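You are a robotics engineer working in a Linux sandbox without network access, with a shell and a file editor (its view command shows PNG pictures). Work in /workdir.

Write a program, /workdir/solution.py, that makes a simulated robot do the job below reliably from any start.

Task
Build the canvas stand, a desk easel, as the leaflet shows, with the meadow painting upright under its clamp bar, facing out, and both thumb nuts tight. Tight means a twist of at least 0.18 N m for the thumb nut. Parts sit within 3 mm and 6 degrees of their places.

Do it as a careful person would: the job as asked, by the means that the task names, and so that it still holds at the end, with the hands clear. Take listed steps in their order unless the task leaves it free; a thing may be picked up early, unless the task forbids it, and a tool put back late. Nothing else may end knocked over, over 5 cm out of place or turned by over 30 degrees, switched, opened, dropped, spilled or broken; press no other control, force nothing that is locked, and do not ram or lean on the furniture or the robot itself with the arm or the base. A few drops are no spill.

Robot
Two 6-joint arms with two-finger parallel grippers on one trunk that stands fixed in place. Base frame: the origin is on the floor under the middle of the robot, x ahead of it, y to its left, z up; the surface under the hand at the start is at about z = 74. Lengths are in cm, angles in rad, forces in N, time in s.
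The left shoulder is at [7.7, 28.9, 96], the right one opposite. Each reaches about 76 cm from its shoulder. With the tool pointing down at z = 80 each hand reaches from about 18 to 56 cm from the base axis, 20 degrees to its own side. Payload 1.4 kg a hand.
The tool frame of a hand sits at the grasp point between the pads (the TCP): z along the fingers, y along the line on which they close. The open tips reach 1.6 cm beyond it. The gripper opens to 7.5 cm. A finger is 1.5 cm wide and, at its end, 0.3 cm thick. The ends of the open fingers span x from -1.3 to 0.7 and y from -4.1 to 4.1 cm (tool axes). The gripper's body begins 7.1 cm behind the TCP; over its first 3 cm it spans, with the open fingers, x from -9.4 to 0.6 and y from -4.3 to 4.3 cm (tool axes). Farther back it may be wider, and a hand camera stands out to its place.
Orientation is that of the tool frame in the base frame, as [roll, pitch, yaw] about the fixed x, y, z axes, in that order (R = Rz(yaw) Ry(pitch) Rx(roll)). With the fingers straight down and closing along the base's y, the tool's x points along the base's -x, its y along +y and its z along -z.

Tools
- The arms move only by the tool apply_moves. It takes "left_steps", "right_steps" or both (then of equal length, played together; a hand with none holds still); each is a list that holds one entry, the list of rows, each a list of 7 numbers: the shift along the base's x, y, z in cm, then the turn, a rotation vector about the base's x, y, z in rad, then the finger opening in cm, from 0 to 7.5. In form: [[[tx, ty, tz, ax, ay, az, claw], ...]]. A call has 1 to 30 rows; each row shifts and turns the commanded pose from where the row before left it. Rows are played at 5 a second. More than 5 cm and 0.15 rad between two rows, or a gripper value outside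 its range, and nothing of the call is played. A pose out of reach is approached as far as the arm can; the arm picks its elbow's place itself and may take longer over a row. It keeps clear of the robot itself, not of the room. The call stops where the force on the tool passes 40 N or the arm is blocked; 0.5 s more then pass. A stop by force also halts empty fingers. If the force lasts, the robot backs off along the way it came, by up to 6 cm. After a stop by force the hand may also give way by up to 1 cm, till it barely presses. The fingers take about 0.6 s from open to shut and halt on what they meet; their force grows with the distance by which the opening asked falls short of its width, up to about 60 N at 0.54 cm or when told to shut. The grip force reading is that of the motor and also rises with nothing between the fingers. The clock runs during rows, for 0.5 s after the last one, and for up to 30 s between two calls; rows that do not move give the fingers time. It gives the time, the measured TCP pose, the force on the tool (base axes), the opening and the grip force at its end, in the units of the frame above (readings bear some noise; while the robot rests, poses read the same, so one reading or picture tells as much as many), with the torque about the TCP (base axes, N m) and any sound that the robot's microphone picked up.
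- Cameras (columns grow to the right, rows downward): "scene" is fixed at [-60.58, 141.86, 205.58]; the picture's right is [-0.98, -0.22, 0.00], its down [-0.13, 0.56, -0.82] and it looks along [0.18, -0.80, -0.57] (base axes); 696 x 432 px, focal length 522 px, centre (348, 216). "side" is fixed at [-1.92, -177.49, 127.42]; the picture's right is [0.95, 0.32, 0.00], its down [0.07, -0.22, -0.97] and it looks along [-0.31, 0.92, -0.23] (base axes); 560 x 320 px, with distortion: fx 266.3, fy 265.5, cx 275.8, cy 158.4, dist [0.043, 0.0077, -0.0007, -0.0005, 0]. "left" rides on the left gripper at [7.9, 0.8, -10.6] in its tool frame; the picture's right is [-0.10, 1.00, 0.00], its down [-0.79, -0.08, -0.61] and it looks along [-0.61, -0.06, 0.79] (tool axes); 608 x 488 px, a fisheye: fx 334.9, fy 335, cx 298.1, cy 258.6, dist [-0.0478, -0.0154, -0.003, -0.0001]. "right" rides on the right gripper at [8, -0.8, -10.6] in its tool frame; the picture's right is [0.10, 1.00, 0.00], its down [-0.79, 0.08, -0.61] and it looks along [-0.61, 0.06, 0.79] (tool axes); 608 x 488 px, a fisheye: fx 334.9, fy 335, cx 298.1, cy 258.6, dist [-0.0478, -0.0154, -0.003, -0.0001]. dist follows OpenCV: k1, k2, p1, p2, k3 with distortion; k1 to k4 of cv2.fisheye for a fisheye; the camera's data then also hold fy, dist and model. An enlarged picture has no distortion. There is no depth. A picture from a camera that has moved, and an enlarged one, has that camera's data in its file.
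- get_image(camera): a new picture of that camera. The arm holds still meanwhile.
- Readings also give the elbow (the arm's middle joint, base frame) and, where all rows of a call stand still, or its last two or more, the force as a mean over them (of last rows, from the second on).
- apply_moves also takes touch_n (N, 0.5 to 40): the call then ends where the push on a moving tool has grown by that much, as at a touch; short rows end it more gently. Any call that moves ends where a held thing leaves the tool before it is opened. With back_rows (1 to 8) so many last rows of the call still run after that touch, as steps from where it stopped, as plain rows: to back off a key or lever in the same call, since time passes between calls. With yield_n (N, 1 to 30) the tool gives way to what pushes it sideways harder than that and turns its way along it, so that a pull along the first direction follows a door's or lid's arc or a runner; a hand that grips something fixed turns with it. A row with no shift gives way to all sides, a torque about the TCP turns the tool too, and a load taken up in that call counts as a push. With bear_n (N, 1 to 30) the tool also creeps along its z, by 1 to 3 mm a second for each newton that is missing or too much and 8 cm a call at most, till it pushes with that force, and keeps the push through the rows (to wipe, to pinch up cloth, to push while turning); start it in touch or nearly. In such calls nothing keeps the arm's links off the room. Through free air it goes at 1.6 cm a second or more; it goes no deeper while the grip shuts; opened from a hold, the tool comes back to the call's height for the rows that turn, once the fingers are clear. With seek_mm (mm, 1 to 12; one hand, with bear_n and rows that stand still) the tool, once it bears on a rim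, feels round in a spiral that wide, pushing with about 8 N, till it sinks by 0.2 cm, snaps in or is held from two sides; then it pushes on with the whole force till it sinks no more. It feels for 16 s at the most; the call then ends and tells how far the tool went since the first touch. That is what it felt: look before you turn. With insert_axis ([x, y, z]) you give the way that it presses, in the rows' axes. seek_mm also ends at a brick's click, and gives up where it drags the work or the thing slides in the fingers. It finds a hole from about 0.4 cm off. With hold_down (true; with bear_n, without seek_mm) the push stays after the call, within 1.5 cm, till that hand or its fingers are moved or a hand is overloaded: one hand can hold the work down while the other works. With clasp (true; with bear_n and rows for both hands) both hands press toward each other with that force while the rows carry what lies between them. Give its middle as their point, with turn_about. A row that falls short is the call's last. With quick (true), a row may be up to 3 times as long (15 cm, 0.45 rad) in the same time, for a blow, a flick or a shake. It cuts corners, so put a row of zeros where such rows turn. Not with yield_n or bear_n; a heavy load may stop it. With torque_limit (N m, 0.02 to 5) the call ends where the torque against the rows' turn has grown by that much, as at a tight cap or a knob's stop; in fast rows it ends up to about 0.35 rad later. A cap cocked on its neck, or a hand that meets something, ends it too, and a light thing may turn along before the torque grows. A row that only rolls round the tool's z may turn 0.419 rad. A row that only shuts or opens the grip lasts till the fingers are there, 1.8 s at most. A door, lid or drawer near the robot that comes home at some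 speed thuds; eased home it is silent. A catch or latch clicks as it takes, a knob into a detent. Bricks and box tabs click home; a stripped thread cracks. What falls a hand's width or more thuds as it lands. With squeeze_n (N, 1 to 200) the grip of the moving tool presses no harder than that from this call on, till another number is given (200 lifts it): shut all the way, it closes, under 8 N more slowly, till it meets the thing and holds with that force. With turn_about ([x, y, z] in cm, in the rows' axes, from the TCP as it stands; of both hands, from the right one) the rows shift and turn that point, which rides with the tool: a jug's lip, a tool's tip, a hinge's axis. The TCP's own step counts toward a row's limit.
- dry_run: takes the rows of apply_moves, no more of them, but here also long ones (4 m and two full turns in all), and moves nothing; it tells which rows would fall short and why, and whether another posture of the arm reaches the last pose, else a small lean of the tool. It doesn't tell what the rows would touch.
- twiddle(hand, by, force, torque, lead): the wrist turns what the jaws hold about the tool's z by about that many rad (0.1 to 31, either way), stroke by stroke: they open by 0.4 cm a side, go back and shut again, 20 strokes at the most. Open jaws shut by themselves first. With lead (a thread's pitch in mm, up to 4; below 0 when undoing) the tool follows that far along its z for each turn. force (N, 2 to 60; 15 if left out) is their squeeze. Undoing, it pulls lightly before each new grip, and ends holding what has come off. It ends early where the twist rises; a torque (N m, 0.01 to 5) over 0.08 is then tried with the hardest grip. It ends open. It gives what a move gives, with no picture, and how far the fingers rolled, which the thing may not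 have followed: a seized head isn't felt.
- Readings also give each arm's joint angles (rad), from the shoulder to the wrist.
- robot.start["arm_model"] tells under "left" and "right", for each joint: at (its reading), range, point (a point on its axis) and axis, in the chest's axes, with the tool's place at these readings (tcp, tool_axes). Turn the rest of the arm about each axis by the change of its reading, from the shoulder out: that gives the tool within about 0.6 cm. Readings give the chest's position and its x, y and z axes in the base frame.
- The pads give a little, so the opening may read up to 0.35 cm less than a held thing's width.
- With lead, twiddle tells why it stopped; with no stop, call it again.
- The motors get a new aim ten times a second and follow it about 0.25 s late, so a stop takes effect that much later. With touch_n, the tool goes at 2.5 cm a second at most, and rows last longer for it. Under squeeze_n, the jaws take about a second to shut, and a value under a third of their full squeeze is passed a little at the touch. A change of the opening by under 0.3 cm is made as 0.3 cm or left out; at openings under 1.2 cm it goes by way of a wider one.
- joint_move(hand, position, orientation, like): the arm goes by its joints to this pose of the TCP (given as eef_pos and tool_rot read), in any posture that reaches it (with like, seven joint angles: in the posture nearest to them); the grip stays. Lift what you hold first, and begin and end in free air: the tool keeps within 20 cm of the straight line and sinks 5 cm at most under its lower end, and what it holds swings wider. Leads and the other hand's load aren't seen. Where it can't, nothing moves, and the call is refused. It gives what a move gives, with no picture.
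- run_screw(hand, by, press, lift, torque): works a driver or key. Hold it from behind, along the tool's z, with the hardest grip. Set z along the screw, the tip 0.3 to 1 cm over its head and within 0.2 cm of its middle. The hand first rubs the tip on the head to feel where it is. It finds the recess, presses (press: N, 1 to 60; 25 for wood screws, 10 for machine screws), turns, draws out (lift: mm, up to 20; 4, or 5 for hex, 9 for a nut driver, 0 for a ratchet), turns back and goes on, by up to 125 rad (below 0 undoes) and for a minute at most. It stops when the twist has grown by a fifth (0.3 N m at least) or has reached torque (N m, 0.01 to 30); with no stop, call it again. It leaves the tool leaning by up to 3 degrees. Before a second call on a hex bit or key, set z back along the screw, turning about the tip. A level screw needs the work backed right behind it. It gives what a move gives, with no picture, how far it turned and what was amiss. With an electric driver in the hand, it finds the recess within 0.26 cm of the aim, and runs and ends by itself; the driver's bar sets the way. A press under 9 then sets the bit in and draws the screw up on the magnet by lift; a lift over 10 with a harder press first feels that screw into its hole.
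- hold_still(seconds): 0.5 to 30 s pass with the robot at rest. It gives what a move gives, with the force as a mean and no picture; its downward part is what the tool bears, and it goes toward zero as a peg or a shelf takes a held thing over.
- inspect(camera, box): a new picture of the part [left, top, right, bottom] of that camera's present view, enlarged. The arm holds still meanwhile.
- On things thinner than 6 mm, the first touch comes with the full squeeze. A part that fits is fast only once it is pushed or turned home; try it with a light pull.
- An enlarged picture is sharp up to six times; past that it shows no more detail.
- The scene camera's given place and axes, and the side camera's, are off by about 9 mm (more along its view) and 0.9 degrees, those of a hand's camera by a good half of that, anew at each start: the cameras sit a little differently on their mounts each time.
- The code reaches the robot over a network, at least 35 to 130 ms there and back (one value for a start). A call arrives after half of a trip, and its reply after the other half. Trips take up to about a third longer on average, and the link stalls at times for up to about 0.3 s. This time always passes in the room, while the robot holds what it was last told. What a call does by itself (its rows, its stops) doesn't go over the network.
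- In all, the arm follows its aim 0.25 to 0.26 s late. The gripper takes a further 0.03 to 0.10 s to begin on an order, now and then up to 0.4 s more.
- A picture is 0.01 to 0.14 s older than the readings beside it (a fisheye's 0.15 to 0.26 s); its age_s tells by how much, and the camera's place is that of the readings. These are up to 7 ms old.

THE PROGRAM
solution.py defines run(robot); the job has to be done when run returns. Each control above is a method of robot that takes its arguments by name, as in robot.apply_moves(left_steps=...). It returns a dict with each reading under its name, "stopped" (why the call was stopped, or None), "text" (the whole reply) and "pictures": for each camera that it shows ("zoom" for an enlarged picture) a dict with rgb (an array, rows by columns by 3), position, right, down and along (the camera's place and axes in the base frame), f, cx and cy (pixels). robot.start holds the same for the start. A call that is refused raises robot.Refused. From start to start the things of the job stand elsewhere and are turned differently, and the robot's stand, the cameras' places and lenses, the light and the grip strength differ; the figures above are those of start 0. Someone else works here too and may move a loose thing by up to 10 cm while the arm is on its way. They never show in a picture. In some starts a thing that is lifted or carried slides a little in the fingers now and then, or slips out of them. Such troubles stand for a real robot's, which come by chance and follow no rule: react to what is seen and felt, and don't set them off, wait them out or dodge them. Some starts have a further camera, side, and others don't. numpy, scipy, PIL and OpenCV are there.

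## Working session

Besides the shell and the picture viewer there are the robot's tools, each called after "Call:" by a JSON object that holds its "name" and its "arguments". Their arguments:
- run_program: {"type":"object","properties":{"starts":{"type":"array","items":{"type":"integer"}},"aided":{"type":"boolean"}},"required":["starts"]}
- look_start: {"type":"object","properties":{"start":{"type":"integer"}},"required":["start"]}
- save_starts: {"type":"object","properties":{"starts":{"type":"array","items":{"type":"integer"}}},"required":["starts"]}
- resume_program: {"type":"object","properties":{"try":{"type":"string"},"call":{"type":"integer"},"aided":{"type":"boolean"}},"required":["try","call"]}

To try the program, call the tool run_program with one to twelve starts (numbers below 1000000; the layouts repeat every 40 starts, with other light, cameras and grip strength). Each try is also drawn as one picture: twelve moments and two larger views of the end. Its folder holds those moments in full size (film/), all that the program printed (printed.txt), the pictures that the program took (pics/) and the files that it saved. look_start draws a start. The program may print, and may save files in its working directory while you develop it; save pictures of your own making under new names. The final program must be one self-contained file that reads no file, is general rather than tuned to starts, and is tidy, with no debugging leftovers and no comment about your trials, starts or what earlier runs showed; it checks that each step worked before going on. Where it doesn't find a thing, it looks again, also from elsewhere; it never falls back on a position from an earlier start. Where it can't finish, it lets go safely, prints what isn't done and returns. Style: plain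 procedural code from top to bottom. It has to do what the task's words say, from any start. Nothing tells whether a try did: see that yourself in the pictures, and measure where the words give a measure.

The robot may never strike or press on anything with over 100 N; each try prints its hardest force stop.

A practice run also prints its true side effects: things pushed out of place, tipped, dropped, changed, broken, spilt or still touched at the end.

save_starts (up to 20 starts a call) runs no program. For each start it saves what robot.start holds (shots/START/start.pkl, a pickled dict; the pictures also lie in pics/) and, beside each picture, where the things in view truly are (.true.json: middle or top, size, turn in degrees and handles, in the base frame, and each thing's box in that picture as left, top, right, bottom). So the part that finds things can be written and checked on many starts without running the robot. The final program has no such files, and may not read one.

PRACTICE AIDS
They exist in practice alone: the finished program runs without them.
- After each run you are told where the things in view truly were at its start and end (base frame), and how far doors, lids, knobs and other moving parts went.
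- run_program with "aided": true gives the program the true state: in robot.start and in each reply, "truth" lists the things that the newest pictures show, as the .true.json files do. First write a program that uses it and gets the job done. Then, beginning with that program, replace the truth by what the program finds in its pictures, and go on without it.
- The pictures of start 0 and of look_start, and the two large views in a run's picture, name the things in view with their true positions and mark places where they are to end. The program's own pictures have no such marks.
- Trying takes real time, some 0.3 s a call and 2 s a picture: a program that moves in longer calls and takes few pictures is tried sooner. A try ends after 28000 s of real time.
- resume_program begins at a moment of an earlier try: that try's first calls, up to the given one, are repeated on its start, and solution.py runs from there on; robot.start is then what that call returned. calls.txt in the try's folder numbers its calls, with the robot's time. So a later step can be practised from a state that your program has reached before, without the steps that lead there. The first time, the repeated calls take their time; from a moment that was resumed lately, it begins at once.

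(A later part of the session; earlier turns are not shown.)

```bash
cd /workdir; cat src/8_steps.py
```

```text
# ------------------------------------------------------------------------------------ finding things

def gaze(hand, eye, target, roll):
    """Tool poses that put the hand's camera at the eye with the target in the free part of its picture."""
    outward = unit((eye - S.arm[hand].root[:3, 3]) * (1, 1, 0))
    return aimed(eye, target - eye, -Z - outward) @ turn(2, roll) @ turn(1, 0.28) @ at(*-S.arm[hand].mount[:3, 3])


def look(hand, focus=None, radius=None):
    """Take a picture and update the belief.  A thing that is missing from its place is searched for."""
    pic = snap(hand, focus, radius)
    pic.shares = absorb(pic)
    for name, share in pic.shares.items():
        thing = S.things[name]
        if share > GOOD + 0.1:
            thing.trust = min(thing.trust + 1, 2)
        elif share < 0.3 and thing.parent == "table" and focus is None and shown_share(pic, name) > (0.2 if children(name) else 0.5):
            thing.trust -= 1 + (share < 0.12)
            if thing.trust < 0 and not children(name):
                forget(name)
    if focus is None:
        search(pic, [name for name in KINDS if name not in S.things or S.things[name].trust <= 0])
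        chart_table(pic)
    return pic


def search(pic, names):
    for name in names:
        if name != "rest":
            discover(pic, name)
        elif "painting" in S.things and "painting" not in S.handled:
            settle(pic, name, [where("painting") @ at(z=-REST_FLOOR)])


def viewpoints(hand, points, distances, heights, busy):
    """Postures, best first, from which a hand's camera sees the points while the other arm is in the busy postures."""
    count, focus = 2500, points.mean(0)
    bearing, height, far, roll = S.random.uniform(*zip((-PI, PI), heights, distances, (-1.5, 1.5)), (count, 4)).T
    eyes = focus + far[:, None] * np.stack([np.cos(bearing) * np.cos(height), np.sin(bearing) * np.cos(height), np.sin(height)], -1)
    joints, room = reach(hand, gaze(hand, eyes, focus, roll))
    keep = np.nonzero(room > 0.12)[0][:400]
    keep = keep[arm_gap(hand, joints[keep], S.arm[hand].opening, layout()) > 2.6]
    keep = keep[mutual_gap(hand, joints[keep], busy) > 4.5]
    balls, solids, scores = ball_centres(OTHER[hand], busy[0], S.arm[OTHER[hand]].opening), scenery(S.x), []
    for eye in eyes[keep]:
        sight = unit(points - eye)
        ahead = np.minimum((balls - eye) @ sight.T, length(points - eye))
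        covered = (length(eye + ahead[..., None] * sight - balls[:, None]) < BALL_RADII[:, None] + 0.2).any(0)
        scores.append(np.mean(~covered & ~hidden(solids, eye, points - 1.5 * sight)))
    return joints[keep], eyes[keep], np.array(scores) + 0.1 * np.minimum(room[keep], 0.3)


def go_to_best(hand, postures, scores):
    """Move to the best posture that has a free way; tells whether there was one."""
    for k in np.argsort(-scores)[:4]:
        way = route(hand, postures[k])
        if way is not None:
            follow(hand, way, 1.3)
            return True
    return False


def view(place, nearest=25):
    """Look at a place from above, with a hand that is free; from a smaller distance the look is a slanting one."""
    for hand in sorted(HANDS, key=lambda hand: -SIDE[hand] * place[1] + S.random.normal(0, 12)):
        if not children(hand):
            set_claw(hand, 7.5)
            points = np.maximum(place, (0, -99, TABLE_Z + 1.5)) + S.random.uniform(-4, 4, (12, 3)) * (1, 1, 0)
            postures, eyes, scores = viewpoints(hand, points, (nearest, 2 * nearest), (0.6, 0.06 * nearest), true_joints(OTHER[hand])[None])
            if go_to_best(hand, postures, scores + S.random.uniform(0, 0.3, len(scores)) - length(eyes - place) / 40 * (nearest < 25)):
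                return look(hand)
    return None


def find(name):
    """See to it that a thing's place is known, looking from more and more places.
    A close look tells which way up a thing lies that may have tumbled."""
    for attempt in range(26):
        if name in S.things and name in S.tumbled and attempt < 22:
            pic = view(middle_of(name), min(15 + form_of(name).reach / 2, 24))
            if pic and discover(pic, name):
                S.tumbled.remove(name)
                S.things[name].trust = 2
        elif name in S.things and S.things[name].trust > 0:
            return
        elif name in S.things:
            view(middle_of(name))
        elif name in S.last_seen and attempt < 5:
            view(np.append(S.random.normal(S.last_seen[name].pose[:2, 3], 3 * attempt), TABLE_Z))
        else:
            view(np.array([(68, 36, 54)[attempt % 3], (-30, 0, 30, -45, -12, 15, 45)[attempt % 7], TABLE_Z]))
    raise Trouble(f"the {name} was not found")


def survey():
    """Look over the table from several sides with each hand, to find the things and to learn the arms' errors."""
    for hand in HANDS:
        pic = prepare(hand, S.robot.start["pictures"][hand])
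        commit(*fit(pic, [hand], S.x, (28, 20, 14, 9, 6, 4, 3, 2))[:2])
        follow(hand, [true_joints(hand) - (0, 0.15, 0.05, 0, 0, 0)])
    views = (((20, 14, 113), (50, 5), 0), ((22, 30, 116), (68, 20), 0), ((26, 44, 110), (44, 36), 0.1),
             ((36, 26, 116), (45, 5), 1.0), ((28, 0, 108), (48, -12), -0.6), ((34, 8, 114), (52, 16), -1.3),
             ((20, 22, 100), (58, 0), 0.4))
    for hand in HANDS:
        go_to_best(OTHER[hand], [HOME[OTHER[hand]]], np.zeros(1))
        for eye, target, roll in views:
            mirror = np.array([1, SIDE[hand], 1])
            joints = reach(hand, gaze(hand, eye * mirror, (*target, TABLE_Z) * mirror, roll * SIDE[hand]))[0]
            if go_to_best(hand, [np.clip(joints, JOINT_LOW + 0.12, JOINT_HIGH - 0.12)], np.zeros(1)):
                look(hand)


# ------------------------------------------------------------------------------------ handling things

def holder(name):
    """The hand that holds a thing, or None."""
    return S.things[name].parent if name in S.things and S.things[name].parent in HANDS else None


def tool_for(name, T):
    """The tool pose that brings a held thing to T."""
    return T @ inv(S.things[name].pose)


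def close_on(hand, name, twin, k, tip=0.0):
    """Bring the open fingers round a thing by sight and close them, with its grip number k."""
    grips, resting = GRIPS[KINDS[name]], not holder(name)
    grip, width = grips.pose[k], grips.width[k]
    retwin(name, form_of(name).twins[twin])
    planned = tipping(where(name), grip, tip, 0)
    away = backed(planned, 5, 0.8 * resting)
    S.shunned[hand].append(reach(hand, planned)[0])  # taken back below, if all goes well
    set_claw(hand, width + PLAY + 3 * tip)
    travel(hand, reach(hand, away)[0])
    for distance in (0.8, 0):
        share = look(hand).shares.get(name, 1)
        goal = tipping(where(name), grip, tip, 0) if name in S.things else EYE
        far, angle = apart(goal, planned)
        if max(far / 1.5, angle / 0.2) > (1 if resting else 2) or (share < 0.35 and distance and resting):
            if name in S.things:
                S.things[name].trust = min(S.things[name].trust, int(share > GOOD))
            glide(hand, away, tries=1)
            raise Trouble(f"the {name} is not where it was")
        if glide(hand, backed(goal, distance, 0.8 * resting), tip=PAD) > 0.9:
            glide(hand, away, tries=1)
            raise Trouble(f"the {hand} hand does not get to the {name}")
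    S.handled.add(name)
    T = where(name)
    for share in (0.2, 0.4, 0.6, 0.8, 1) if tip else ():
        S.arm[hand].claw = width + 0.9 + 3.2 * tip * (1 - share)
        straight(hand, tipping(T, grip, tip, share), 0.15)
    set_claw(hand, 0, SQUEEZE.get(KINDS[name], 200))
    if not -0.5 < S.arm[hand].opening - width < 0.3:
        set_claw(hand, width + PLAY + 3 * tip)
        loosen(name, slack(name))
        glide(hand, away, tries=1)
        look(hand)
        raise Trouble(f"the fingers did not close on the {name}")
    offset = step_of(inv(where(hand)) @ where(name) @ grip) * (0, 1, 0, 1, 0, 1) * (tip == 0)
    put(name, hand, where(hand) @ nudge(offset) @ inv(grip), np.zeros((6, 6)))
    S.arm[hand].hold = S.arm[hand].opening
    S.shunned[hand].pop()
    loosen(name, slack(name) / 4 + shifted(spread(0.025, 0.05), grip))


def take(hand, name, way, k):
    """Pick a thing up; way is the number of its twin turn or, for the painting, of the angle of tipping."""
    if name == "painting":
        close_on(hand, name, 0, k, TIPS[way])
        glide(hand, tool_for(name, where(name) @ at(z=4.5)), 0.2, tries=1)
    else:
        close_on(hand, name, way, k)
        glide(hand, at(z=4.5) @ where(hand), tries=1)
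    look(hand)


def hand_over(name, T, twin, k):
    """Hold a thing out at T and take it with the other hand."""
    giver = holder(name)
    travel(giver, reach(giver, tool_for(name, T))[0])
    look(giver)
    close_on(OTHER[giver], name, twin, k)
    set_claw(giver, S.arm[giver].opening + PLAY)
    glide(giver, where(giver) @ at(z=-5), tries=1)
    look(OTHER[giver])


def let_go(name, parent, T, covariance):
    """Open the fingers, leave the thing at T to its new parent and draw the hand back."""
    hand = holder(name)
    put(name, parent, T, covariance)
    set_claw(hand, S.arm[hand].opening + RELEASE + 0.1)
    glide(hand, backed(where(hand), 5), tries=1)
    return look(hand)


def put_down(name, spot):
    """Set a held thing on the table."""
    hand = holder(name)
    spot = spot @ form_of(name).twins[table_cost(hand, name, spot, layout(), present_grip(name)).argmin()]
    travel(hand, reach(hand, tool_for(name, at(z=4.5) @ spot))[0])
    for height in (0.8, 0):
        look(hand)
        if height and thing_gap(name, spot[None], layout())[0] < 0.5:
            raise Trouble(f"the place for the {name} is taken")
        glide(hand, tool_for(name, at(z=height) @ spot), 0.3, tries=1 + (height > 0))
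    lie = at(*(middle_of(name) - placed(spot, form_of(name).middle[None])[0])[:2]) @ spot
    if len(form_of(name).twins) > 2 and lie[2, 2] < 0.5:
        S.tumbled.add(name)
    let_go(name, "table", lie, table_spread(lie, 0.05, 0.4))


def free_spots(name, world):
    """Random poses in which a thing could lie on the table, clear of everything else."""
    form, count = form_of(name), 6000
    x, y, yaw = S.random.uniform((22, -58, -PI), (66, 58, PI), (count, 3)).T
    if name == "base":
        x[::4], y[::4] = S.random.normal(S.site[:2, 3], 2.5, (count // 4, 2)).T
    lies = np.array(form.lies)[np.maximum(S.random.integers(-2 * len(form.lies), len(form.lies), count), 0)]
    spots = at(x, y) @ turn(2, yaw) @ lies
    spots = spots[table_margin(placed(spots, form.skin[::9])).min(-1) > (-2 if name == "base" else 0.5)]
    for other in world:
        spots = spots[gap_to(*other, placed(spots, form.skin[::9])) > 1.5]
    return spots[thing_gap(name, spots, world) > 1.5][:1500 // max(3, len(form.twins))]


def cheapest(name, spots, world, options):
    """For each spot the least cost at which one of the hands' grips can be used there, and that hand and grip."""
    totals, choices = [np.full((len(spots), 1), np.inf)], [(None, 0)]
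    for hand, grips in options.items():
        if len(grips.cost) and len(spots):
            totals.append(table_cost(hand, name, spots, world, grips).min(1) + grips.cost)
            choices += [(hand, k) for k in grips.number]
    totals = np.hstack(totals)
    return totals.min(1), [choices[k] for k in totals.argmin(1)]


def plan_move(name, offered, wanted):
    """Where on the table to put a thing, held with an offered grip, so that a wanted or at least a better grip
    can be taken.  Returns the cost, the hand, its grip number and the spot."""
    world, form, grips = layout(name), form_of(name), GRIPS[KINDS[name]]
    later = world + (stand_before(name, S.site) if name != "base" else [])
    spots, offered = free_spots(name, later), {hand: few(offered[hand], 0, 18) for hand in offered}
    upright = np.array([table_cost(hand, name, at(36, 30 * SIDE[hand]) @ form.lies[0], [], grips).min(0) for hand in HANDS]).min(0)
    asked = {hand: few(grips, wanted[hand] + np.where(np.isfinite(upright), 0, np.inf), 16) for hand in HANDS}
    handy = 8 + 6 * (1 - (spots @ inv(form.lies[0]))[:, 2, 2]) + 0.1 * length(spots[:, :2, 3] - (36, 0))
    for now, then, keep in ((None, None, 60), (world, later, 1)):
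        first, choices = cheapest(name, spots, now, offered)
        total = first + np.minimum(cheapest(name, spots, then, asked)[0], handy) + 0.1 * (HORIZON - thing_gap(name, spots, later))
        order = np.argsort(total)[:min(keep, np.isfinite(total).sum())]
        if not len(order):
            return (np.inf,)
        spots, handy, choice = spots[order], handy[order], choices[order[0]]
    return total.min(), *choice, spots[0]


def pick_costs(name, world):
    """For each hand the cost of picking the thing up where it is, for each way and grip."""
    grips, T = GRIPS[KINDS[name]], where(name)
    luck = S.random.uniform(0, 0.03 + 0.15 * S.setbacks, len(grips.cost))
    return {hand: luck + (tipping_cost(hand, T, world, grips) if name == "painting" else table_cost(hand, name, T, world, grips))
            for hand in HANDS}


def can_take(name, world):
    return min(picks.min() for picks in pick_costs(name, world).values()) < np.inf


def can_pass(name):
    return KINDS[name] not in ("base", "nut", "cup")


def by_either_hand(name, wanted):
    """Costs of grips that are wanted or from which the thing can be passed on to a wanted one."""
    grips, costs = GRIPS[KINDS[name]], dict(wanted)
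    for hand in HANDS if can_pass(name) else ():
        asked = few(grips, wanted[OTHER[hand]], 24)
        if len(asked.cost):
            costs[hand] = np.minimum(costs[hand], 1.5 + pass_costs(name, hand, grips, asked).min((1, 2)))
    return costs


def next_move(name, offered, wanted):
    """The best way on for a thing that is not held with a wanted grip: (cost, hand, grip number, action, arguments)."""
    grips, plans = GRIPS[KINDS[name]], []
    for steps in range(3 if name == "painting" else 2):
        wanted = by_either_hand(name, wanted) if steps else wanted
        for hand in offered if can_pass(name) else ():
            cost, *plan = plan_handover(name, hand, offered[hand], few(grips, wanted[OTHER[hand]], 100))
            plans += [(cost, hand, plan[0], hand_over, plan[1:])] if plan else []
        if steps and name != "painting":
            cost, *plan = plan_move(name, offered, wanted)
            plans += [(cost + 0.5, *plan[:2], put_down, plan[2:])] if plan else []
        if plans:
            return min(plans, key=lambda plan: plan[0])
    return (np.inf,)


def fetch(name, use):
    """Get a thing into a hand with a grip that suits its use, passing or moving it about if need be.
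    use(hand, grips) gives the cost of each grip."""
    grips = GRIPS[KINDS[name]]
    for _ in range(10):
        hand = holder(name)
        if hand and use(hand, present_grip(name)).min() < np.inf:
            return
        if not hand:
            find(name)
        wanted = {hand: use(hand, grips).min(0) for hand in HANDS}
        if min(costs.min() for costs in wanted.values()) == np.inf:
            break
        if hand:
            cost, *plan = next_move(name, {hand: present_grip(name)}, wanted)
            if not plan:
                break
            plan[2](name, *plan[3])
            continue
        picks = pick_costs(name, layout(name))
        best = min(((picks[hand].min(0) + grips.cost + wanted[hand])[k], hand, k) for hand in HANDS for k in range(len(grips.cost)))
        if best[0] > 2.5:
            cost, *plan = next_move(name, {hand: few(grips, picks[hand].min(0), 100) for hand in HANDS}, wanted)
            best = (cost, *plan[:2]) if cost + 0.7 < best[0] else best
        if best[0] < np.inf:
            take(best[1], name, picks[best[1]][:, best[2]].argmin(), best[2])
        elif not bring_in(name):
            raise Trouble(f"the {name} is out of reach")
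    raise Trouble(f"no suitable grip was found for the {name}")


def fingertip_poses(name, count):
    """Random tool poses in which the shut fingers touch the top of a thing.  On a round one they touch
    the far half, or it would tip over."""
    solid, half = where(name) @ form_of(name).poses[0], form_of(name).half[0]
    spots = placed(solid, np.maximum(half - 2.7, 0) * S.random.uniform(-1, 1, (count, 3)))
    spots[:, 0] += 0.45 * (len(form_of(name).twins) > 2)
    spots[:, 2] = solid[2, 3] + np.abs(solid[2, :3]) @ half
    bearing, tilt, roll = S.random.uniform((-PI, 0, -PI), (PI, 1.35, PI), (count, 3)).T
    poses = turn(2, bearing) @ turn(1, PI - tilt) @ turn(2, roll)
    tips = placed(poses, gripper_points(0)[:6])
    poses[:, :3, 3] = spots - tips[np.arange(count), tips[..., 2].argmin(1)] + HAND_BALLS[0, 3] * Z
    return poses


def slides(name):
    """Shifts along which a thing can be slid over the table, and the cost of each for taking the thing afterwards."""
    form, T, world = form_of(name), where(name), layout(name)
    far, heading = S.random.uniform((3, -PI), (26, PI), (900, 2)).T
    shifts = at(far * np.cos(heading), far * np.sin(heading))
    margins = table_margin(placed(np.concatenate([T[None], shifts @ T]), form.skin[::9])).min(-1)
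    shifts = shifts[(margins[1:] > min(margins[0] - 0.3, 1)) & (length((shifts @ T)[:, :2, 3] - (30, 0)) < 42)]
    for share in np.linspace(0.1, 1, 10):
        gaps = thing_gap(name, (EYE + share * (shifts - EYE)) @ T, world)
        shifts = shifts[gaps > min(thing_gap(name, T[None], world)[0] - 0.2, 1)]
    shifts, grips = shifts[:120], few(GRIPS[KINDS[name]], 0, 300)
    picks = cheapest(name, (EYE + 0.85 * (shifts - EYE)) @ T, world, {hand: grips for hand in HANDS})[0]
    remote = 4 + 0.1 * length((shifts @ T)[:, :2, 3] - (40, 0)) + S.random.uniform(0, 0.5, len(shifts))
    return shifts, np.minimum(picks, remote) + 0.03 * length(shifts[:, :3, 3]) - 0.1 * thing_gap(name, shifts @ T, world)


def plan_drag(name):
    """How best to slide a thing to where it can be taken: the cost, the hand, its pose and the shift."""
    (shifts, costs), best = slides(name), (np.inf,)
    for hand in HANDS:
        poses = fingertip_poses(name, 30000)
        poses = poses[reach(hand, poses)[1] > 0.06][:600]
        cost = path_cost(hand, np.stack([at(z=0.8) @ poses, at(z=4) @ poses]), 0, layout(), 0.35) + 0.6 * poses[:, 2, 2]
        order = np.argsort(cost)[:min(60, np.isfinite(cost).sum())]
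        for k in np.argsort(costs)[:25] if len(order) else ():
            way = np.array([at(z=0.3) @ between(EYE, shifts[k], share) for share in (0.25, 0.5, 0.75, 1)] + [at(z=4) @ shifts[k]])
            total = costs[k] + cost[order] + path_cost(hand, way[:, None] @ poses[order], 0, layout(name), 0.35)
            best = min(best, (total.min(), hand, poses[order[total.argmin()]], shifts[k]), key=lambda plan: plan[0])
    return best


def drag(name, hand, touch, shift):
    """Press a fingertip on a thing that no grip reaches and slide it over the table, for as long as the tip stays on it."""
    before, press = middle_of(name), dict(bear_n=(7 if name == "base" else 3) + min(S.setbacks, 3), insert_axis=[0, 0, -1])
    travel(OTHER[hand], HOME[OTHER[hand]])
    set_claw(hand, 2.5)
    travel(hand, reach(hand, at(z=4) @ touch)[0])
    if look(hand).shares.get(name, 1) < 0.35 or name not in S.things or length(middle_of(name) - before) > 1.5:
        return
    set_claw(hand, 0)
    glide(hand, at(*(middle_of(name) - before + 0.2 * Z)) @ touch, 0.3, tries=2)
    stopped, slid = play(hand, np.zeros((20, 6)), **press), np.zeros(2)
    start = where(hand)
    for _ in range(9):
        left = shift[:2, 3] - slid
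        if not stopped and length(left) > 1 and where(hand)[2, 3] > start[2, 3] - 0.8:
            stopped = straight(hand, at(*unit(left) * min(length(left), 4.5)) @ where(hand), 0.15, **press)
            slid = (where(hand) - start)[:2, 3]
            dbg('   slid',slid,round(where(hand)[2, 3]-start[2, 3],2),S.reply[hand+'_ft_force'])
    after = at(*slid) @ where(name)
    put(name, "table", after, table_spread(after, 0.3, 2))
    S.things[name].trust = 0
    S.handled.add(name)
    S.tumbled.add(name)
    for _ in range(4):
        if where(hand)[2, 3] < start[2, 3] + 4:
            straight(hand, at(z=start[2, 3] + 5.5 - where(hand)[2, 3]) @ where(hand))
    set_claw(hand, 2.5)
    look(hand)


def bring_in(name, worth=np.inf):
    """Slide a thing that cannot be taken toward a better place, if a plan costs less than this.  Tells whether it did."""
    cost, *plan = plan_drag(name)
    if cost < worth:
        drag(name, *plan)
    return cost < worth


def set_aside(name):
    """Leave a part that is held on the table."""
    hand = holder(name)
    if hand:
        cost, *plan = plan_move(name, {hand: present_grip(name)}, {hand: 0 for hand in HANDS})
        if not plan:
            raise Trouble(f"no place was found for the {name}")
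        put_down(name, plan[2])


# ------------------------------------------------------------------------------------ the building site

FIXED = ("leaflet", "painting", "rest")


def mounting_costs(name, site, world):
    return {hand: seat_cost(hand, name, site, world, GRIPS[KINDS[name]]).min(0) for hand in HANDS}


def loose_parts():
    return [name for name in SEATS if name != "painting" and name in S.things and S.things[name].parent == "table"]


def in_the_way(name, sites):
    return thing_gap("base", sites, [(form_of(name), where(name))]) < 1.6


def remote(name):
    """Whether a thing could not be taken even if all other parts were out of the way."""
    return not can_take(name, layout(*(part for part in KINDS if part not in FIXED)))


def choose_site():
    """A pose for the base where the arms can reach every seat, the studs above all."""
    x, y, swing, side = grid(np.arange(38, 51, 1.5), np.arange(10, 29, 2), (-0.12, 0, 0.12, 0.25, 0.4), (1, -1))
    sites = at(x, side * y, TABLE_Z) @ turn(2, PI / 2 - side * swing)
    fixed = [(form_of(name), where(name)) for name in FIXED if name in S.things]
    gap, margin = thing_gap("base", sites, fixed), table_margin(placed(sites, form_of("base").skin[::3])).min(-1)
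    rough = 0.25 * (HORIZON - gap) + 0.4 * np.maximum(1 - margin, 0) + np.where((gap > 0.8) & (margin > -4), 0, np.inf)
    for name in loose_parts():
        rough += in_the_way(name, sites) * (0.5 + S.setbacks * S.random.uniform(0, 1))
        if remote(name):
            shoulder = min((S.arm[hand].root[:3, 3] for hand in HANDS), key=lambda place: length(place - middle_of(name)))
            aside = np.cross(unit((middle_of(name) - shoulder) * (1, 1, 0)), sites[:, :3, 3] - shoulder)[:, 2]
            rough += 0.5 * np.maximum(17 - np.abs(aside), 0)
    axial = few(GRIPS["nut"], np.where(GRIPS["nut"].pose[:, 2, 2] < -0.99, 0, np.inf), 1)
    for k in np.nonzero(np.isfinite(rough))[0]:
        rough[k] += sum(seat_cost(HANDS[int(side[k] < 0)], nut, sites[k], None, axial).min() for nut in ("nut 1", "nut 2"))
    best = (np.inf, None)
    for k in [k for s in (1, -1) for k in np.argsort(np.where(side == s, rough, np.inf))[:10:2] if np.isfinite(rough[k])]:
        cost = rough[k]
        for name in SEATS:
            world = fixed[:1 if name == "painting" else 3] + stand_before(name, sites[k])
            wanted = mounting_costs(name, sites[k], world)
            cost += min((wanted[hand] + GRIPS[KINDS[name]].cost).min() for hand in HANDS)
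            if name == "painting":
                cost += min(8, *(picks.min() for picks in pick_costs(name, world).values()))
        best = min(best, (cost, k), key=lambda option: option[0])
    if best[1] is None:
        raise Trouble("there is no room to build the stand within reach")
    return sites[best[1]]


def shut_in(name):
    """Whether a part can be picked up now but no longer once the stand is at its site."""
    return can_take(name, layout(name)) and not can_take(name, layout(name, "base") + stand_before(name, S.site))


def clear_site():
    """Move aside what lies on the site or would be shut in behind the stand."""
    for _ in range(14):
        for name in SEATS:
            find(name)
        names = [name for name in loose_parts() if in_the_way(name, S.site[None])[0] or shut_in(name)]
        if not names:
            return
        for name in names:
            picks = pick_costs(name, layout(name))
            wanted = by_either_hand(name, mounting_costs(name, S.site, stand_before(name, S.site)))
            cost, *plan = plan_move(name, {hand: few(GRIPS[KINDS[name]], picks[hand].min(0)) for hand in HANDS}, wanted)
            if plan:
                hand, k, spot = plan
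                take(hand, name, picks[hand][:, k].argmin(), k)
                put_down(name, spot)
                break
        else:
            break
    if any(in_the_way(name, S.site[None])[0] for name in loose_parts()):
        S.site = None
        raise Trouble("the place for the base could not be cleared")


def gather():
    """While nothing tall is in the way, bring in the remote parts for which one slide will do."""
    for name in loose_parts():
        for _ in range(3):
            if not (remote(name) and bring_in(name, 4)):
                break
            find(name)


def place_base():
    """Set the base at a site where the stand can be built."""
    for name in SEATS:
        set_aside(name)
    if holder("base") and any(in_the_way(name, S.site[None])[0] for name in loose_parts()):
        set_aside("base")
    if not holder("base"):
        for name in ("base", *SEATS):
            find(name)
        for _ in range(3):
            if not can_take("base", layout("base")) and bring_in("base"):
                find("base")
        gather()
        if S.site is None:
            S.site = choose_site()
        clear_site()
    fetch("base", lambda hand, grips: table_cost(hand, "base", S.site, layout("base"), grips))
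    put_down("base", S.site)
```

```bash
cd /workdir; cat src/8b_mount.py src/8c_screw.py src/9_main.py; cat dev/build.sh; cat dev/lg.sh
```

```text
# ------------------------------------------------------------------------------------ putting it together

ROCKING = shifted(spread((0.006, 0.009, 0.02), (0.04, 0.02, 0.02)), inv(PIVOT))
SEARCH = [(0, 0), (0, 0), (0, 0.12), (0, -0.12), (0.12, 0), (-0.12, 0), (0, 0), (0.1, 0.2), (-0.1, -0.2)]
LOWEST = {"painting": -0.05, "cup": -0.1, "nut": THREAD - 0.3}  # aims for the parts that are not pressed home


def at_rest(name, lift=0.0):
    """The parent, pose and covariance of a part that has been left on the stand."""
    if name in UPRIGHTS:
        return "base", where("base") @ LEANING @ inv(RISE) @ SEATS[name][0], ROCKING
    return "base", where("base") @ SEATS[name][0] @ at(z=lift), spread(0.01, (0.15, 0.12, 0.05))


def mounted(name):
    return name in S.things and S.things[name].parent == "base"


def confirm(name, lift=0.0):
    """Look from several sides whether a part is on its seat; if it is not, it counts as lost."""
    put(name, *at_rest(name, lift))
    for _ in range(4):
        pic = view(middle_of(name))
        if pic and pic.shares.get(name, 0) > GOOD:
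            return True
    forget(name)
    return False


def watch_stand(hand):
    """Look at the stand after it may have been shifted."""
    loosen("base", table_spread(where("base"), 0.04, 0.4))
    look(hand)


def seat_now(name, lift=0.0):
    """Where a part has to be at some height over its seat, going by the stand as it really is."""
    base, seat = where("base"), SEATS[name][0] @ at(z=lift)
    height = (inv(RISE) @ seat)[2, 3] + SOCKET_DEPTH
    if name in BARS:
        left, right = (where(upright) @ at(z=height) for upright in UPRIGHTS)
        T = aimed((left + right)[:3, 3] / 2, (base @ seat)[:3, 2], (right - left)[:3, 3])
        return T @ at(z=(inv(T) @ base @ seat)[2, 3])
    if KINDS[name] == "nut":
        return where(name.replace("nut", "upright")) @ at(z=height)
    return base @ seat


def joints_of(name):
    """The points of a part, in its own axes, that have to meet the stand."""
    return np.array([[-6.0, 0, 0], [6, 0, 0]]) if name in BARS + ("painting",) else np.zeros((1, 3))


def height_of(name):
    return (inv(seat_now(name)) @ where(name))[2, 3]


def misfit(name):
    """How far each joint of a part is off its way to the seat (x, y) and above the seat (z)."""
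    height = height_of(name)
    return placed(inv(seat_now(name, height)) @ where(name), joints_of(name)) - joints_of(name) + height * Z


def post_watcher(name, lifts):
    """Put the free hand's camera where it sees the joints from another side than the working hand's."""
    hand = holder(name)
    watcher, poses = OTHER[hand], np.array([seat_now(name, lift) for lift in lifts])
    points = placed(poses[0], (joints_of(name)[:, None] + [[0, 0, -0.8], [0, 0, -0.1], [0, 0, 0.5]]).reshape(-1, 3))
    busy = reach(hand, tool_for(name, poses))[0]
    set_claw(watcher, 7.5)
    postures, eyes, scores = viewpoints(watcher, points, (17, 34), (-0.1, 0.8), np.vstack([busy, true_joints(hand)]))
    sights = eyes - points.mean(0)
    own = (tool_for(name, poses[0]) @ S.arm[hand].mount)[:3, 3] - points.mean(0)
    across = length(np.cross(unit(sights), unit(own))) * length(np.cross(unit(sights), poses[0][:3, 2]))
    return go_to_best(watcher, postures, scores * (0.4 + across) / np.sqrt(length(sights)))


def watch(name, watched, closely=False, touched=False):
    """Look at a held part and the stand, with the watcher too if it is posted."""
    hand = holder(name)
    loosen(name, slack(name) / (16 if touched else 200))
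    if touched:
        S.P[SLOT["base"], SLOT["base"]] += table_spread(where("base"), 0.01, 0.1)
        for part in children("base"):
            put(part, *at_rest(part))
    if watched:
        look(OTHER[hand])
    look(hand)
    for point in placed(where(name), joints_of(name)) if watched and closely else ():
        look(OTHER[hand], point, 4.5)


def tool_over_seat(name, lift, aside=(0, 0)):
    """The tool pose that holds a part at a height over its seat."""
    T = seat_now(name, lift) @ at(*aside)
    if len(form_of(name).twins) > 2:
        T = aimed(T[:3, 3], T[:3, 2], where(name)[:3, 0])
    return tool_for(name, T)


def line_up(name, gate, aside, within):
    """Creep down to just over a gate, correcting on the way; the joints stick and slip, so it takes some goes."""
    hand = holder(name)
    for lift in gate + np.array([0.7, 0.55, 0.45, 0.35, 0.3, 0.25, 0.25]):
        off = misfit(name) - (*aside, 0)
        dbg('   line_up',off.ravel())
        if length(off[:, :2]).max() < within and off[:, 2].max() < gate + 0.65:
            return
        lift = min(lift, max(off[:, 2].mean() - 0.1, gate + 0.15))
        straight(hand, between(where(hand), tool_over_seat(name, lift, aside), 0.8), 0.3)


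def sink(name, lowest, aside):
    """Lower a held part toward a height over its seat until something holds it up; then ease the push.
    Sideways errors are trimmed only while nothing guides the part, so that no force builds up."""
    hand, level, gates, resistance = holder(name), height_of(name), SEATS[name][1], 0
    aim, axis, free = where(hand), seat_now(name)[:3, 2], np.array(S.reply[hand + "_ft_force"])
    while level > lowest:
        if height_of(name) > gates[0] - 0.1 or name == "painting":
            aim = between(aim, tool_for(name, where(name) @ at(z=level - height_of(name))), 0.6)
        ahead = max([gate for gate in gates if gate < level + 0.7] + [0])
        stride = np.clip(level - ahead - 0.35, 0.4, np.interp(resistance, (0.35, 0.7), (3, 0.4)))
        level, start = max(level - stride, lowest), aim
        aim = tool_over_seat(name, level, aside)
        if straight(hand, aim, 0.15 * stride + 0.05, start, touch_n=14):
            return
        lag, push = height_of(name) - level, dot(S.reply[hand + "_ft_force"] - free, axis)
        dbg('   sink',round(level,2),'lag',round(lag,2),'push',round(push,1),misfit(name).ravel(),S.reply[hand + "_ft_force"])
        resistance = lag + 0.08 * push
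        if resistance > 0.95:
            break
    straight(hand, between(aim, where(hand), 0.8), start=aim)


def present(name):
    """Fetch a part and hold it above its seat."""
    def use(hand, grips):
        return seat_cost(hand, name, where("base"), layout(name), grips)

    fetch(name, use)
    hand = holder(name)
    retwin(name, inv(form_of(name).twins[use(hand, present_grip(name)).argmin()]))
    for part in children("base"):
        put(part, *at_rest(part))
    travel(hand, reach(hand, tool_for(name, where("base") @ SEATS[name][0] @ seat_path(name)[-1]))[0])
    look(hand)


def insert(name):
    """Lower a part that is held above the stand onto its seat, trying again a little aside where it catches."""
    hand, gates, tight = holder(name), SEATS[name][1], name in ("head rail", *NUTS)
    watched = name != "cup" and post_watcher(name, [gates[0] + 0.4, gates[0] + 3, gates[0] / 2, 0])
    checkpoint('posted')
    if watched:
        look(OTHER[hand])
    gate, tried = gates[0], []
    while len(tried) < 18 and tried.count(gate) < len(SEARCH):
        aside = SEARCH[tried.count(gate)] if gate else (0, 0)
        if gate:
            glide(hand, tool_over_seat(name, gate + 1.1, aside), 0.3, tries=1)
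            watch(name, watched, tight or bool(tried), bool(tried))
            line_up(name, gate, aside, 0.08 if tight else 0.14)
        else:
            glide(hand, tool_over_seat(name, height_of(name) + 0.2), 0.2, tries=1)
        tried.append(gate)
        sink(name, LOWEST.get(KINDS[name], -0.5), aside)
        watch(name, watched, name == "head rail", True)
        off = misfit(name)
        dbg('   after sink',off.ravel())
        if off[:, 2].max() < (0.95 if name in NUTS else 0.4) and abs(off[0, 0]) < (0.18 if name == "painting" else 0.6):
            return
        gate = max([gate for gate in gates if abs(gate - off[:, 2].max()) < 0.5 or name == "painting"] + [0])
        gate = gates[0] if off[:, 2].max() > gates[0] or length(off[:, :2]).max() > 0.8 else gate
    raise Trouble(f"the {name} does not go onto its place")


def draw_off(name):
    """Take a held part back up the way it came."""
    hand, rise = holder(name), max(SEATS[name][1][0] + 2 - misfit(name)[:, 2].min(), 0)
    glide(hand, at(*rise * seat_now(name)[:3, 2]) @ where(hand), 0.3, tries=1)


def mount(name):
    """Put a part on its seat and see that it stays there."""
    present(name)
    try:
        insert(name)
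    except Trouble:
        if holder(name):
            draw_off(name)
            raise
        back_out()
        if confirm(name, THREAD * (name in NUTS)):
            return
        raise
    lift = THREAD * (name in NUTS)
    if let_go(name, *at_rest(name, lift)).shares.get(name, 0) < GOOD and not confirm(name, lift):
        raise Trouble(f"the {name} did not stay on its place")


# ------------------------------------------------------------------------------------ the thumb nuts

NUT_GRIP = at(z=1.1 + PAD[2]) @ turn(0, PI)
NUT_WIDTH = 2.6
LEAD = 0.1 / (2 * PI)  # how far a nut sinks for each rad
TIGHT = 0.3  # N m as read at the wrist; the task's 0.18 with room for the joints' friction


def round_nut(hand, name, angles):
    """Tool poses with the fingers round a nut, at angles about its stud."""
    place = where(name)[:3, 3]
    return aimed(place, seat_now(name)[:3, 2], S.arm[hand].root[:3, 3] - place) @ turn(2, angles) @ NUT_GRIP


def stroke_range(hand, name):
    """First and last angle of the longest stroke that a hand can give a nut."""
    angles = np.arange(2.2, -2.25, -0.1)
    poses = round_nut(hand, name, angles)
    stations = np.stack([poses @ at(z=height_of(name)), poses, poses @ at(z=-2.5)])
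    free = np.isfinite(path_cost(hand, stations, NUT_WIDTH + PLAY, layout(name, "head rail", *UPRIGHTS), 0.5))
    runs = np.split(angles, np.nonzero(~free)[0])
    longest = max(runs, key=len)[1:]
    return longest[[0, -1]] if len(longest) > 6 else np.zeros(2)


def swing(hand, name, angle, pace, **options):
    """Turn the hand about a nut's stud to an angle; turning clockwise, it takes the nut down the thread."""
    x = (inv(round_nut(hand, name, 0.0) @ inv(NUT_GRIP)) @ where(hand))[:2, 0]
    now = np.arctan2(x[1], x[0])
    angles = np.linspace(now, angle, int(abs(angle - now) / 0.1) + 2)
    drop = np.clip(LEAD * (now - angles), 0, max(height_of(name), 0))
    joints = reach(hand, round_nut(hand, name, angles) @ at(z=drop))[0]
    joints += np.linspace(1, 0, len(joints))[:, None] * (true_joints(hand) - joints[0])
    S.things[name].pose = S.things[name].pose @ at(z=-drop[-1])
    return follow(hand, joints[1:], pace, **options)


def tighten(hand, name, first):
    """Turn a nut on in small steps until the twist is high enough.  Returns the twist, or 0 if it stays loose."""
    twists = [0.0] * 5
    for angle in first - 0.05 * np.arange(1, 12):
        swing(hand, name, angle, 0.3)
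        twists.append(dot(np.array(S.reply[hand + "_wrist_torque"]), seat_now(name)[:3, 2]))
        if np.mean(twists[-2:]) > TIGHT or np.mean(twists[-5:]) > 0.85 * TIGHT:
            return max(twists)
    return 0


def screw(name):
    """Run a nut down its stud with a light grip, stroke by stroke, and tighten it with a firm one."""
    hand = max(HANDS, key=lambda hand: np.ptp(stroke_range(hand, name)))
    (first, last), firm = stroke_range(hand, name), False
    if first == last:
        raise Trouble(f"the {name} cannot be turned where it is")
    set_claw(hand, NUT_WIDTH + PLAY)
    travel(OTHER[hand], HOME[OTHER[hand]])
    travel(hand, reach(hand, round_nut(hand, name, first) @ at(z=-2.5))[0])
    for stroke in range(70):
        if stroke % 4 == 0 or firm:
            loosen(name, spread(0.01, (0.06, 0.06, 0.1)))
            look(hand)
        if apart(where(hand), round_nut(hand, name, first))[0] > 0.16:
            glide(hand, round_nut(hand, name, first), 0.3, tries=2)
        set_claw(hand, 0, 200 if firm else 12)
        if abs(S.arm[hand].opening - NUT_WIDTH) > 0.4:
            break
        twist = tighten(hand, name, first) if firm else 0
        firm = not firm and (swing(hand, name, last, 2, quick=True, torque_limit=0.15) or height_of(name) < 0.02)
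        set_claw(hand, NUT_WIDTH + PLAY)
        if twist:
            glide(hand, where(hand) @ at(z=-3), tries=1)
            watch_stand(hand)
            if height_of(name) > 0.4:
                raise Trouble(f"the {name} binds above the head rail")
            print(f"The {name} is tightened to about {twist:.2f} N m.")
            return
        swing(hand, name, first, 2.5, quick=True)
    set_claw(hand, NUT_WIDTH + PLAY)
    glide(hand, where(hand) @ at(z=-3), tries=1)
    confirm(name, height_of(name))
    raise Trouble(f"the {name} does not get tight")


# ------------------------------------------------------------------------------------ the job

def begin(robot):
    start = robot.start
    S.robot, S.random, S.things, S.arm, S.last_seen = robot, np.random.default_rng(0), {}, {}, {}
    S.x, S.P = np.zeros(STATE), np.diag(np.r_[ARM_SPREAD, ARM_SPREAD, np.zeros(STATE - 72)] ** 2)
    S.floor = np.stack(grid(np.arange(MAP_CELLS[0]) + 10.0, np.arange(MAP_CELLS[1]) - 75.0, [TABLE_Z]), -1)
    S.handled, S.tumbled, S.shunned, S.site, S.setbacks = set(), set(), {hand: [] for hand in HANDS}, None, 0
    S.grey_votes = np.zeros(len(S.floor))
    for hand in HANDS:
        lens, joints = start["pictures"][hand], read_joints(start, hand)
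        root = at(*start["chest position"]) @ at(6, 30 * SIDE[hand])
        mount = inv(arm_frames(root, joints)[-1]) @ aimed(lens["position"], lens["along"], lens["right"])
        S.arm[hand] = SimpleNamespace(root=root, mount=mount, joints=joints, grey=None, claw=7.5, hold=0.0)
    note(start)


def back_out():
    """Draw both hands away from whatever they are close to."""
    for hand in HANDS:
        if travel_gap(hand, true_joints(hand)[None], layout())[0] < 1.5:
            ways = np.array([backed(where(hand), 4), at(z=4) @ where(hand), where(hand) @ at(z=-4)])
            joints, room = reach(hand, ways)
            with suppress(Trouble):
                straight(hand, ways[np.argmax(travel_gap(hand, joints, layout()) - 9 * (room < 0))], 0.3)


def persist(step, *arguments):
    """Do a step; after a setback back out and do it anew."""
    for S.setbacks in range(7):
        try:
            return step(*arguments)
        except Trouble as trouble:
            print(f"Setback: {trouble}.")
            back_out()
    raise Trouble("there were too many setbacks")


def build(name):
    find("base")
    if not mounted(name):
        mount(name)
    if name in NUTS:
        screw(name)


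def run(robot):
    begin(robot)
    done = []
    try:
        survey()
        persist(place_base)
        persist(gather)
        for name in SEATS:
            persist(build, name)
            done.append(name)
    except (Trouble, robot.Refused) as trouble:
        print(f"Giving up: {trouble}.")
    for step, *arguments in [(set_aside, name) for name in SEATS] + [(travel, hand, HOME[hand]) for hand in HANDS]:
        with suppress(Trouble, robot.Refused):
            persist(step, *arguments)
    missing = [name for name in SEATS if name not in done]
    print("Not done: " + ", ".join(missing) + "." if missing else "The stand is built.")
#!/bin/bash
# build.sh [extra.py] [RUN CALL]
cd /workdir && cat $(LC_ALL=C ls src/[0-9]*.py) > tmp/prog.py && cat tmp/prog.py dev/hook.py dev/trace.py > solution.py
[ -n "$1" ] && [ "$1" != "-" ] && cat "$1" >> solution.py
[ -n "$2" ] && echo "RESUME=('$(basename $(ls -d runs/$2*))',$3)" >> solution.py
python3 -m py_compile solution.py
#!/bin/bash
# lg.sh RUN [from] [to] [width]
awk -v a=${2:-0} -v b=${3:-99999} '{ if (match($0,/^\[ *[0-9]+/)) n=substr($0,2,RLENGTH-1)+0; if (n>=a && n<=b) print }' $( [ -d /workdir/runs/$1 ] && echo /workdir/runs/$1 || ls -d /workdir/runs/$1* | head -1)/dbg.txt | grep -v -e CHECKP -e glide -e claw -e absorb -e ' find ' -e next_move -e '< take' -e fetch -e present -e let_go -e '> post_w' -e '< put_down' -e '< hand_over' -e discover | cut -c1-${4:-150}
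```

```bash
cd /workdir; cat runs/027_start1/printed.txt | head -60; bash dev/lg.sh 027_start1 255 400 170 | head -120
```

```text
[65] Setback: no free way was found for the left hand.
[284] Setback: the fingers did not close on the ledge.
[301] Setback: the fingers did not close on the ledge.
[308] Setback: the ledge is not where it was.
[323] Setback: the left hand was stopped: stopped in row 21 (left hand): the force on the tool passed its limit at 44 N (the readings are from after the stop) (hand on the other arm); the commanded pose is now the measured one.
[327] Setback: the left hand was stopped: stopped in row 8 (left hand): the force on the tool passed its limit at 48 N (the readings are from after the stop) (hand on the other arm); the commanded pose is now the measured one.
[383] Setback: the back rail left the fingers.
[613] Setback: the painting does not go onto its place.
[752] Setback: the nut 1 left the fingers.
[772] Setback: the nut 1 left the fingers.
[910] Setback: no suitable grip was found for the nut 1.
[937] Setback: no suitable grip was found for the nut 1.
[957] Setback: the left hand does not get to the nut 1.
[972] Setback: no suitable grip was found for the nut 1.
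[992] Setback: no free way was found for the left hand.
[994] Giving up: there were too many setbacks.
[1000] Not done: nut 1, nut 2, cup.
calls 1000 clock 1759.4 real 3107
[ 267  499.6] > hand_over ledge
[ 284  530.1] < mount ledge TROUBLE the fingers did not close on the ledge
[ 284  530.1] PRINT Setback: the fingers did not close on the ledge.
[ 285  533.7] > mount ledge
[ 285  533.7] > hand_over ledge
[ 301  563.8] < mount ledge TROUBLE the fingers did not close on the ledge
[ 301  563.8] PRINT Setback: the fingers did not close on the ledge.
[ 302  569.0] > mount ledge
[ 302  569.0] > hand_over ledge
[ 308  582.0] < mount ledge TROUBLE the ledge is not where it was
[ 308  582.0] PRINT Setback: the ledge is not where it was.
[ 308  582.0] > mount ledge
[ 308  582.0] > hand_over ledge
[ 322  616.9] STOPPED apply_moves stopped in row 21 (left hand): the force on the tool passed its limit at 44 N (the readings are from after the stop) (hand on the other 
[ 323  617.9] < mount ledge TROUBLE the left hand was stopped: stopped in row 21 (left hand): the force on the tool passed its limit at 44 N (the readings are from after 
[ 323  617.9] PRINT Setback: the left hand was stopped: stopped in row 21 (left hand): the force on the tool passed its limit at 44 N (the readings are from after the sto
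[ 325  623.1] > mount ledge
[ 326  625.8] STOPPED apply_moves stopped in row 8 (left hand): the force on the tool passed its limit at 48 N (the readings are from after the stop) (hand on the other a
[ 327  626.9] < mount ledge TROUBLE the left hand was stopped: stopped in row 8 (left hand): the force on the tool passed its limit at 48 N (the readings are from after t
[ 327  626.9] PRINT Setback: the left hand was stopped: stopped in row 8 (left hand): the force on the tool passed its limit at 48 N (the readings are from after the stop
[ 329  632.0] > mount ledge
[ 334  644.4] < post_watcher ledge True 11.3s
[ 338  647.6]    line_up [-0.43  0.22 20.96 -0.43  0.14 20.81]
[ 339  649.5]    line_up [-0.13  0.01 20.32 -0.13 -0.02 20.3 ]
[ 340  650.5]    line_up [ 0.02  0.08 20.    0.02  0.05 20.03]
[ 341  651.6]    sink 19.61 lag 0.03 push 0.9 [ 0.11 -0.07 19.62  0.11 -0.05 19.67] [1.2, -1.4, 1.2]
[ 342  652.8]    sink 19.21 lag -0.01 push 0.0 [ 0.08 -0.04 19.17  0.08 -0.02 19.23] [0.0, 0.0, 0.2]
[ 343  653.9]    sink 18.81 lag 0.11 push 0.6 [ 0.13 -0.13 18.9   0.13 -0.09 18.95] [0.3, 0.1, 0.9]
[ 344  655.1]    sink 18.41 lag 0.13 push 0.6 [ 0.05 -0.15 18.52  0.04 -0.11 18.57] [-0.5, -0.3, 0.7]
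[ 345  656.2]    sink 17.45 lag 0.28 push 0.1 [-0.05 -0.16 17.72 -0.05 -0.09 17.74] [-0.3, 0.0, 0.2]
[ 346  657.4]    sink 17.05 lag 0.14 push 0.9 [-0.04 -0.21 17.18 -0.04 -0.15 17.2 ] [0.0, -0.2, 1.1]
[ 347  658.6]    sink 16.65 lag 0.04 push 0.3 [-0.01 -0.09 16.67 -0.01 -0.06 16.71] [-0.8, 0.5, 0.4]
[ 348  659.7]    sink 16.25 lag 0.08 push 0.1 [ 0.01 -0.22 16.31  0.01 -0.16 16.35] [-0.9, 0.2, 0.2]
[ 349  661.7]    sink 13.25 lag 0.22 push 0.5 [ 0.07 -0.09 13.46  0.07 -0.04 13.49] [0.7, -0.2, 0.8]
[ 350  663.6]    sink 10.25 lag 0.55 push 0.2 [-0.23 -0.12 10.86 -0.23 -0.08 10.74] [0.6, -0.3, 0.5]
[ 351  664.9]    sink 8.87 lag 0.97 push 3.6 [-0.46 -0.15 10.03 -0.47 -0.12  9.65] [-1.8, 2.9, 3.8]
[ 354  665.9]    after sink [ 0.02 -0.01  7.26 -0.1   0.02  8.99]
[ 356  673.5]    sink 7.46 lag 0.11 push -0.8 [-0.04 -0.1   7.58 -0.04 -0.07  7.57] [-1.5, 0.7, -0.1]
[ 357  675.5]    sink 4.46 lag -0.06 push 0.7 [-0.02 -0.04  4.36 -0.02  0.02  4.44] [-1.4, 1.7, 1.5]
[ 358  677.4]    sink 1.46 lag -0.14 push 0.2 [ 0.03 -0.15  1.31  0.03 -0.08  1.33] [-0.7, 0.0, 1.0]
[ 359  678.6]    sink 0.35 lag 0.18 push 2.6 [-0.04  0.02  0.56 -0.04  0.04  0.49] [-3.2, 4.5, 3.4]
[ 360  679.8]    sink -0.05 lag 0.24 push 2.9 [-0.08  0.    0.22 -0.08  0.01  0.15] [-5.2, 6.7, 3.5]
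[ 361  680.9]    sink -0.45 lag 0.57 push 3.7 [-0.2   0.07  0.22 -0.2   0.05  0.02] [-2.9, 4.4, 4.5]
[ 362  681.9]    sink -0.5 lag 0.57 push 4.0 [-0.25  0.05  0.19 -0.25  0.02 -0.05] [-5.9, 6.7, 4.5]
[ 365  682.9]    after sink [-0.08 -0.01 -0.07 -0.08 -0.01 -0.1 ]
[ 368  687.6] < mount ledge  133.2s
[ 368  687.6] > mount back rail
[ 368  687.6] > view 18.966243690144967
[ 371  693.5] < view 18.966243690144967  5.8s
[ 371  693.5] > take right back rail
[ 381  705.6] > hand_over back rail
[ 382  708.6] STOPPED apply_moves stopped in row 6 (right hand): the held thing left the tool; the commanded pose is now the measured one
[ 383  709.6] < mount back rail TROUBLE the back rail left the fingers
[ 383  709.6] PRINT Setback: the back rail left the fingers.
[ 383  709.6] > mount back rail
[ 383  709.6] > view 
[ 386  715.8] < view   7.9s
[ 386  715.8] > view 18.966243690144967
[ 389  721.6] < view 18.966243690144967  5.3s
[ 389  721.6] > take right back rail
```

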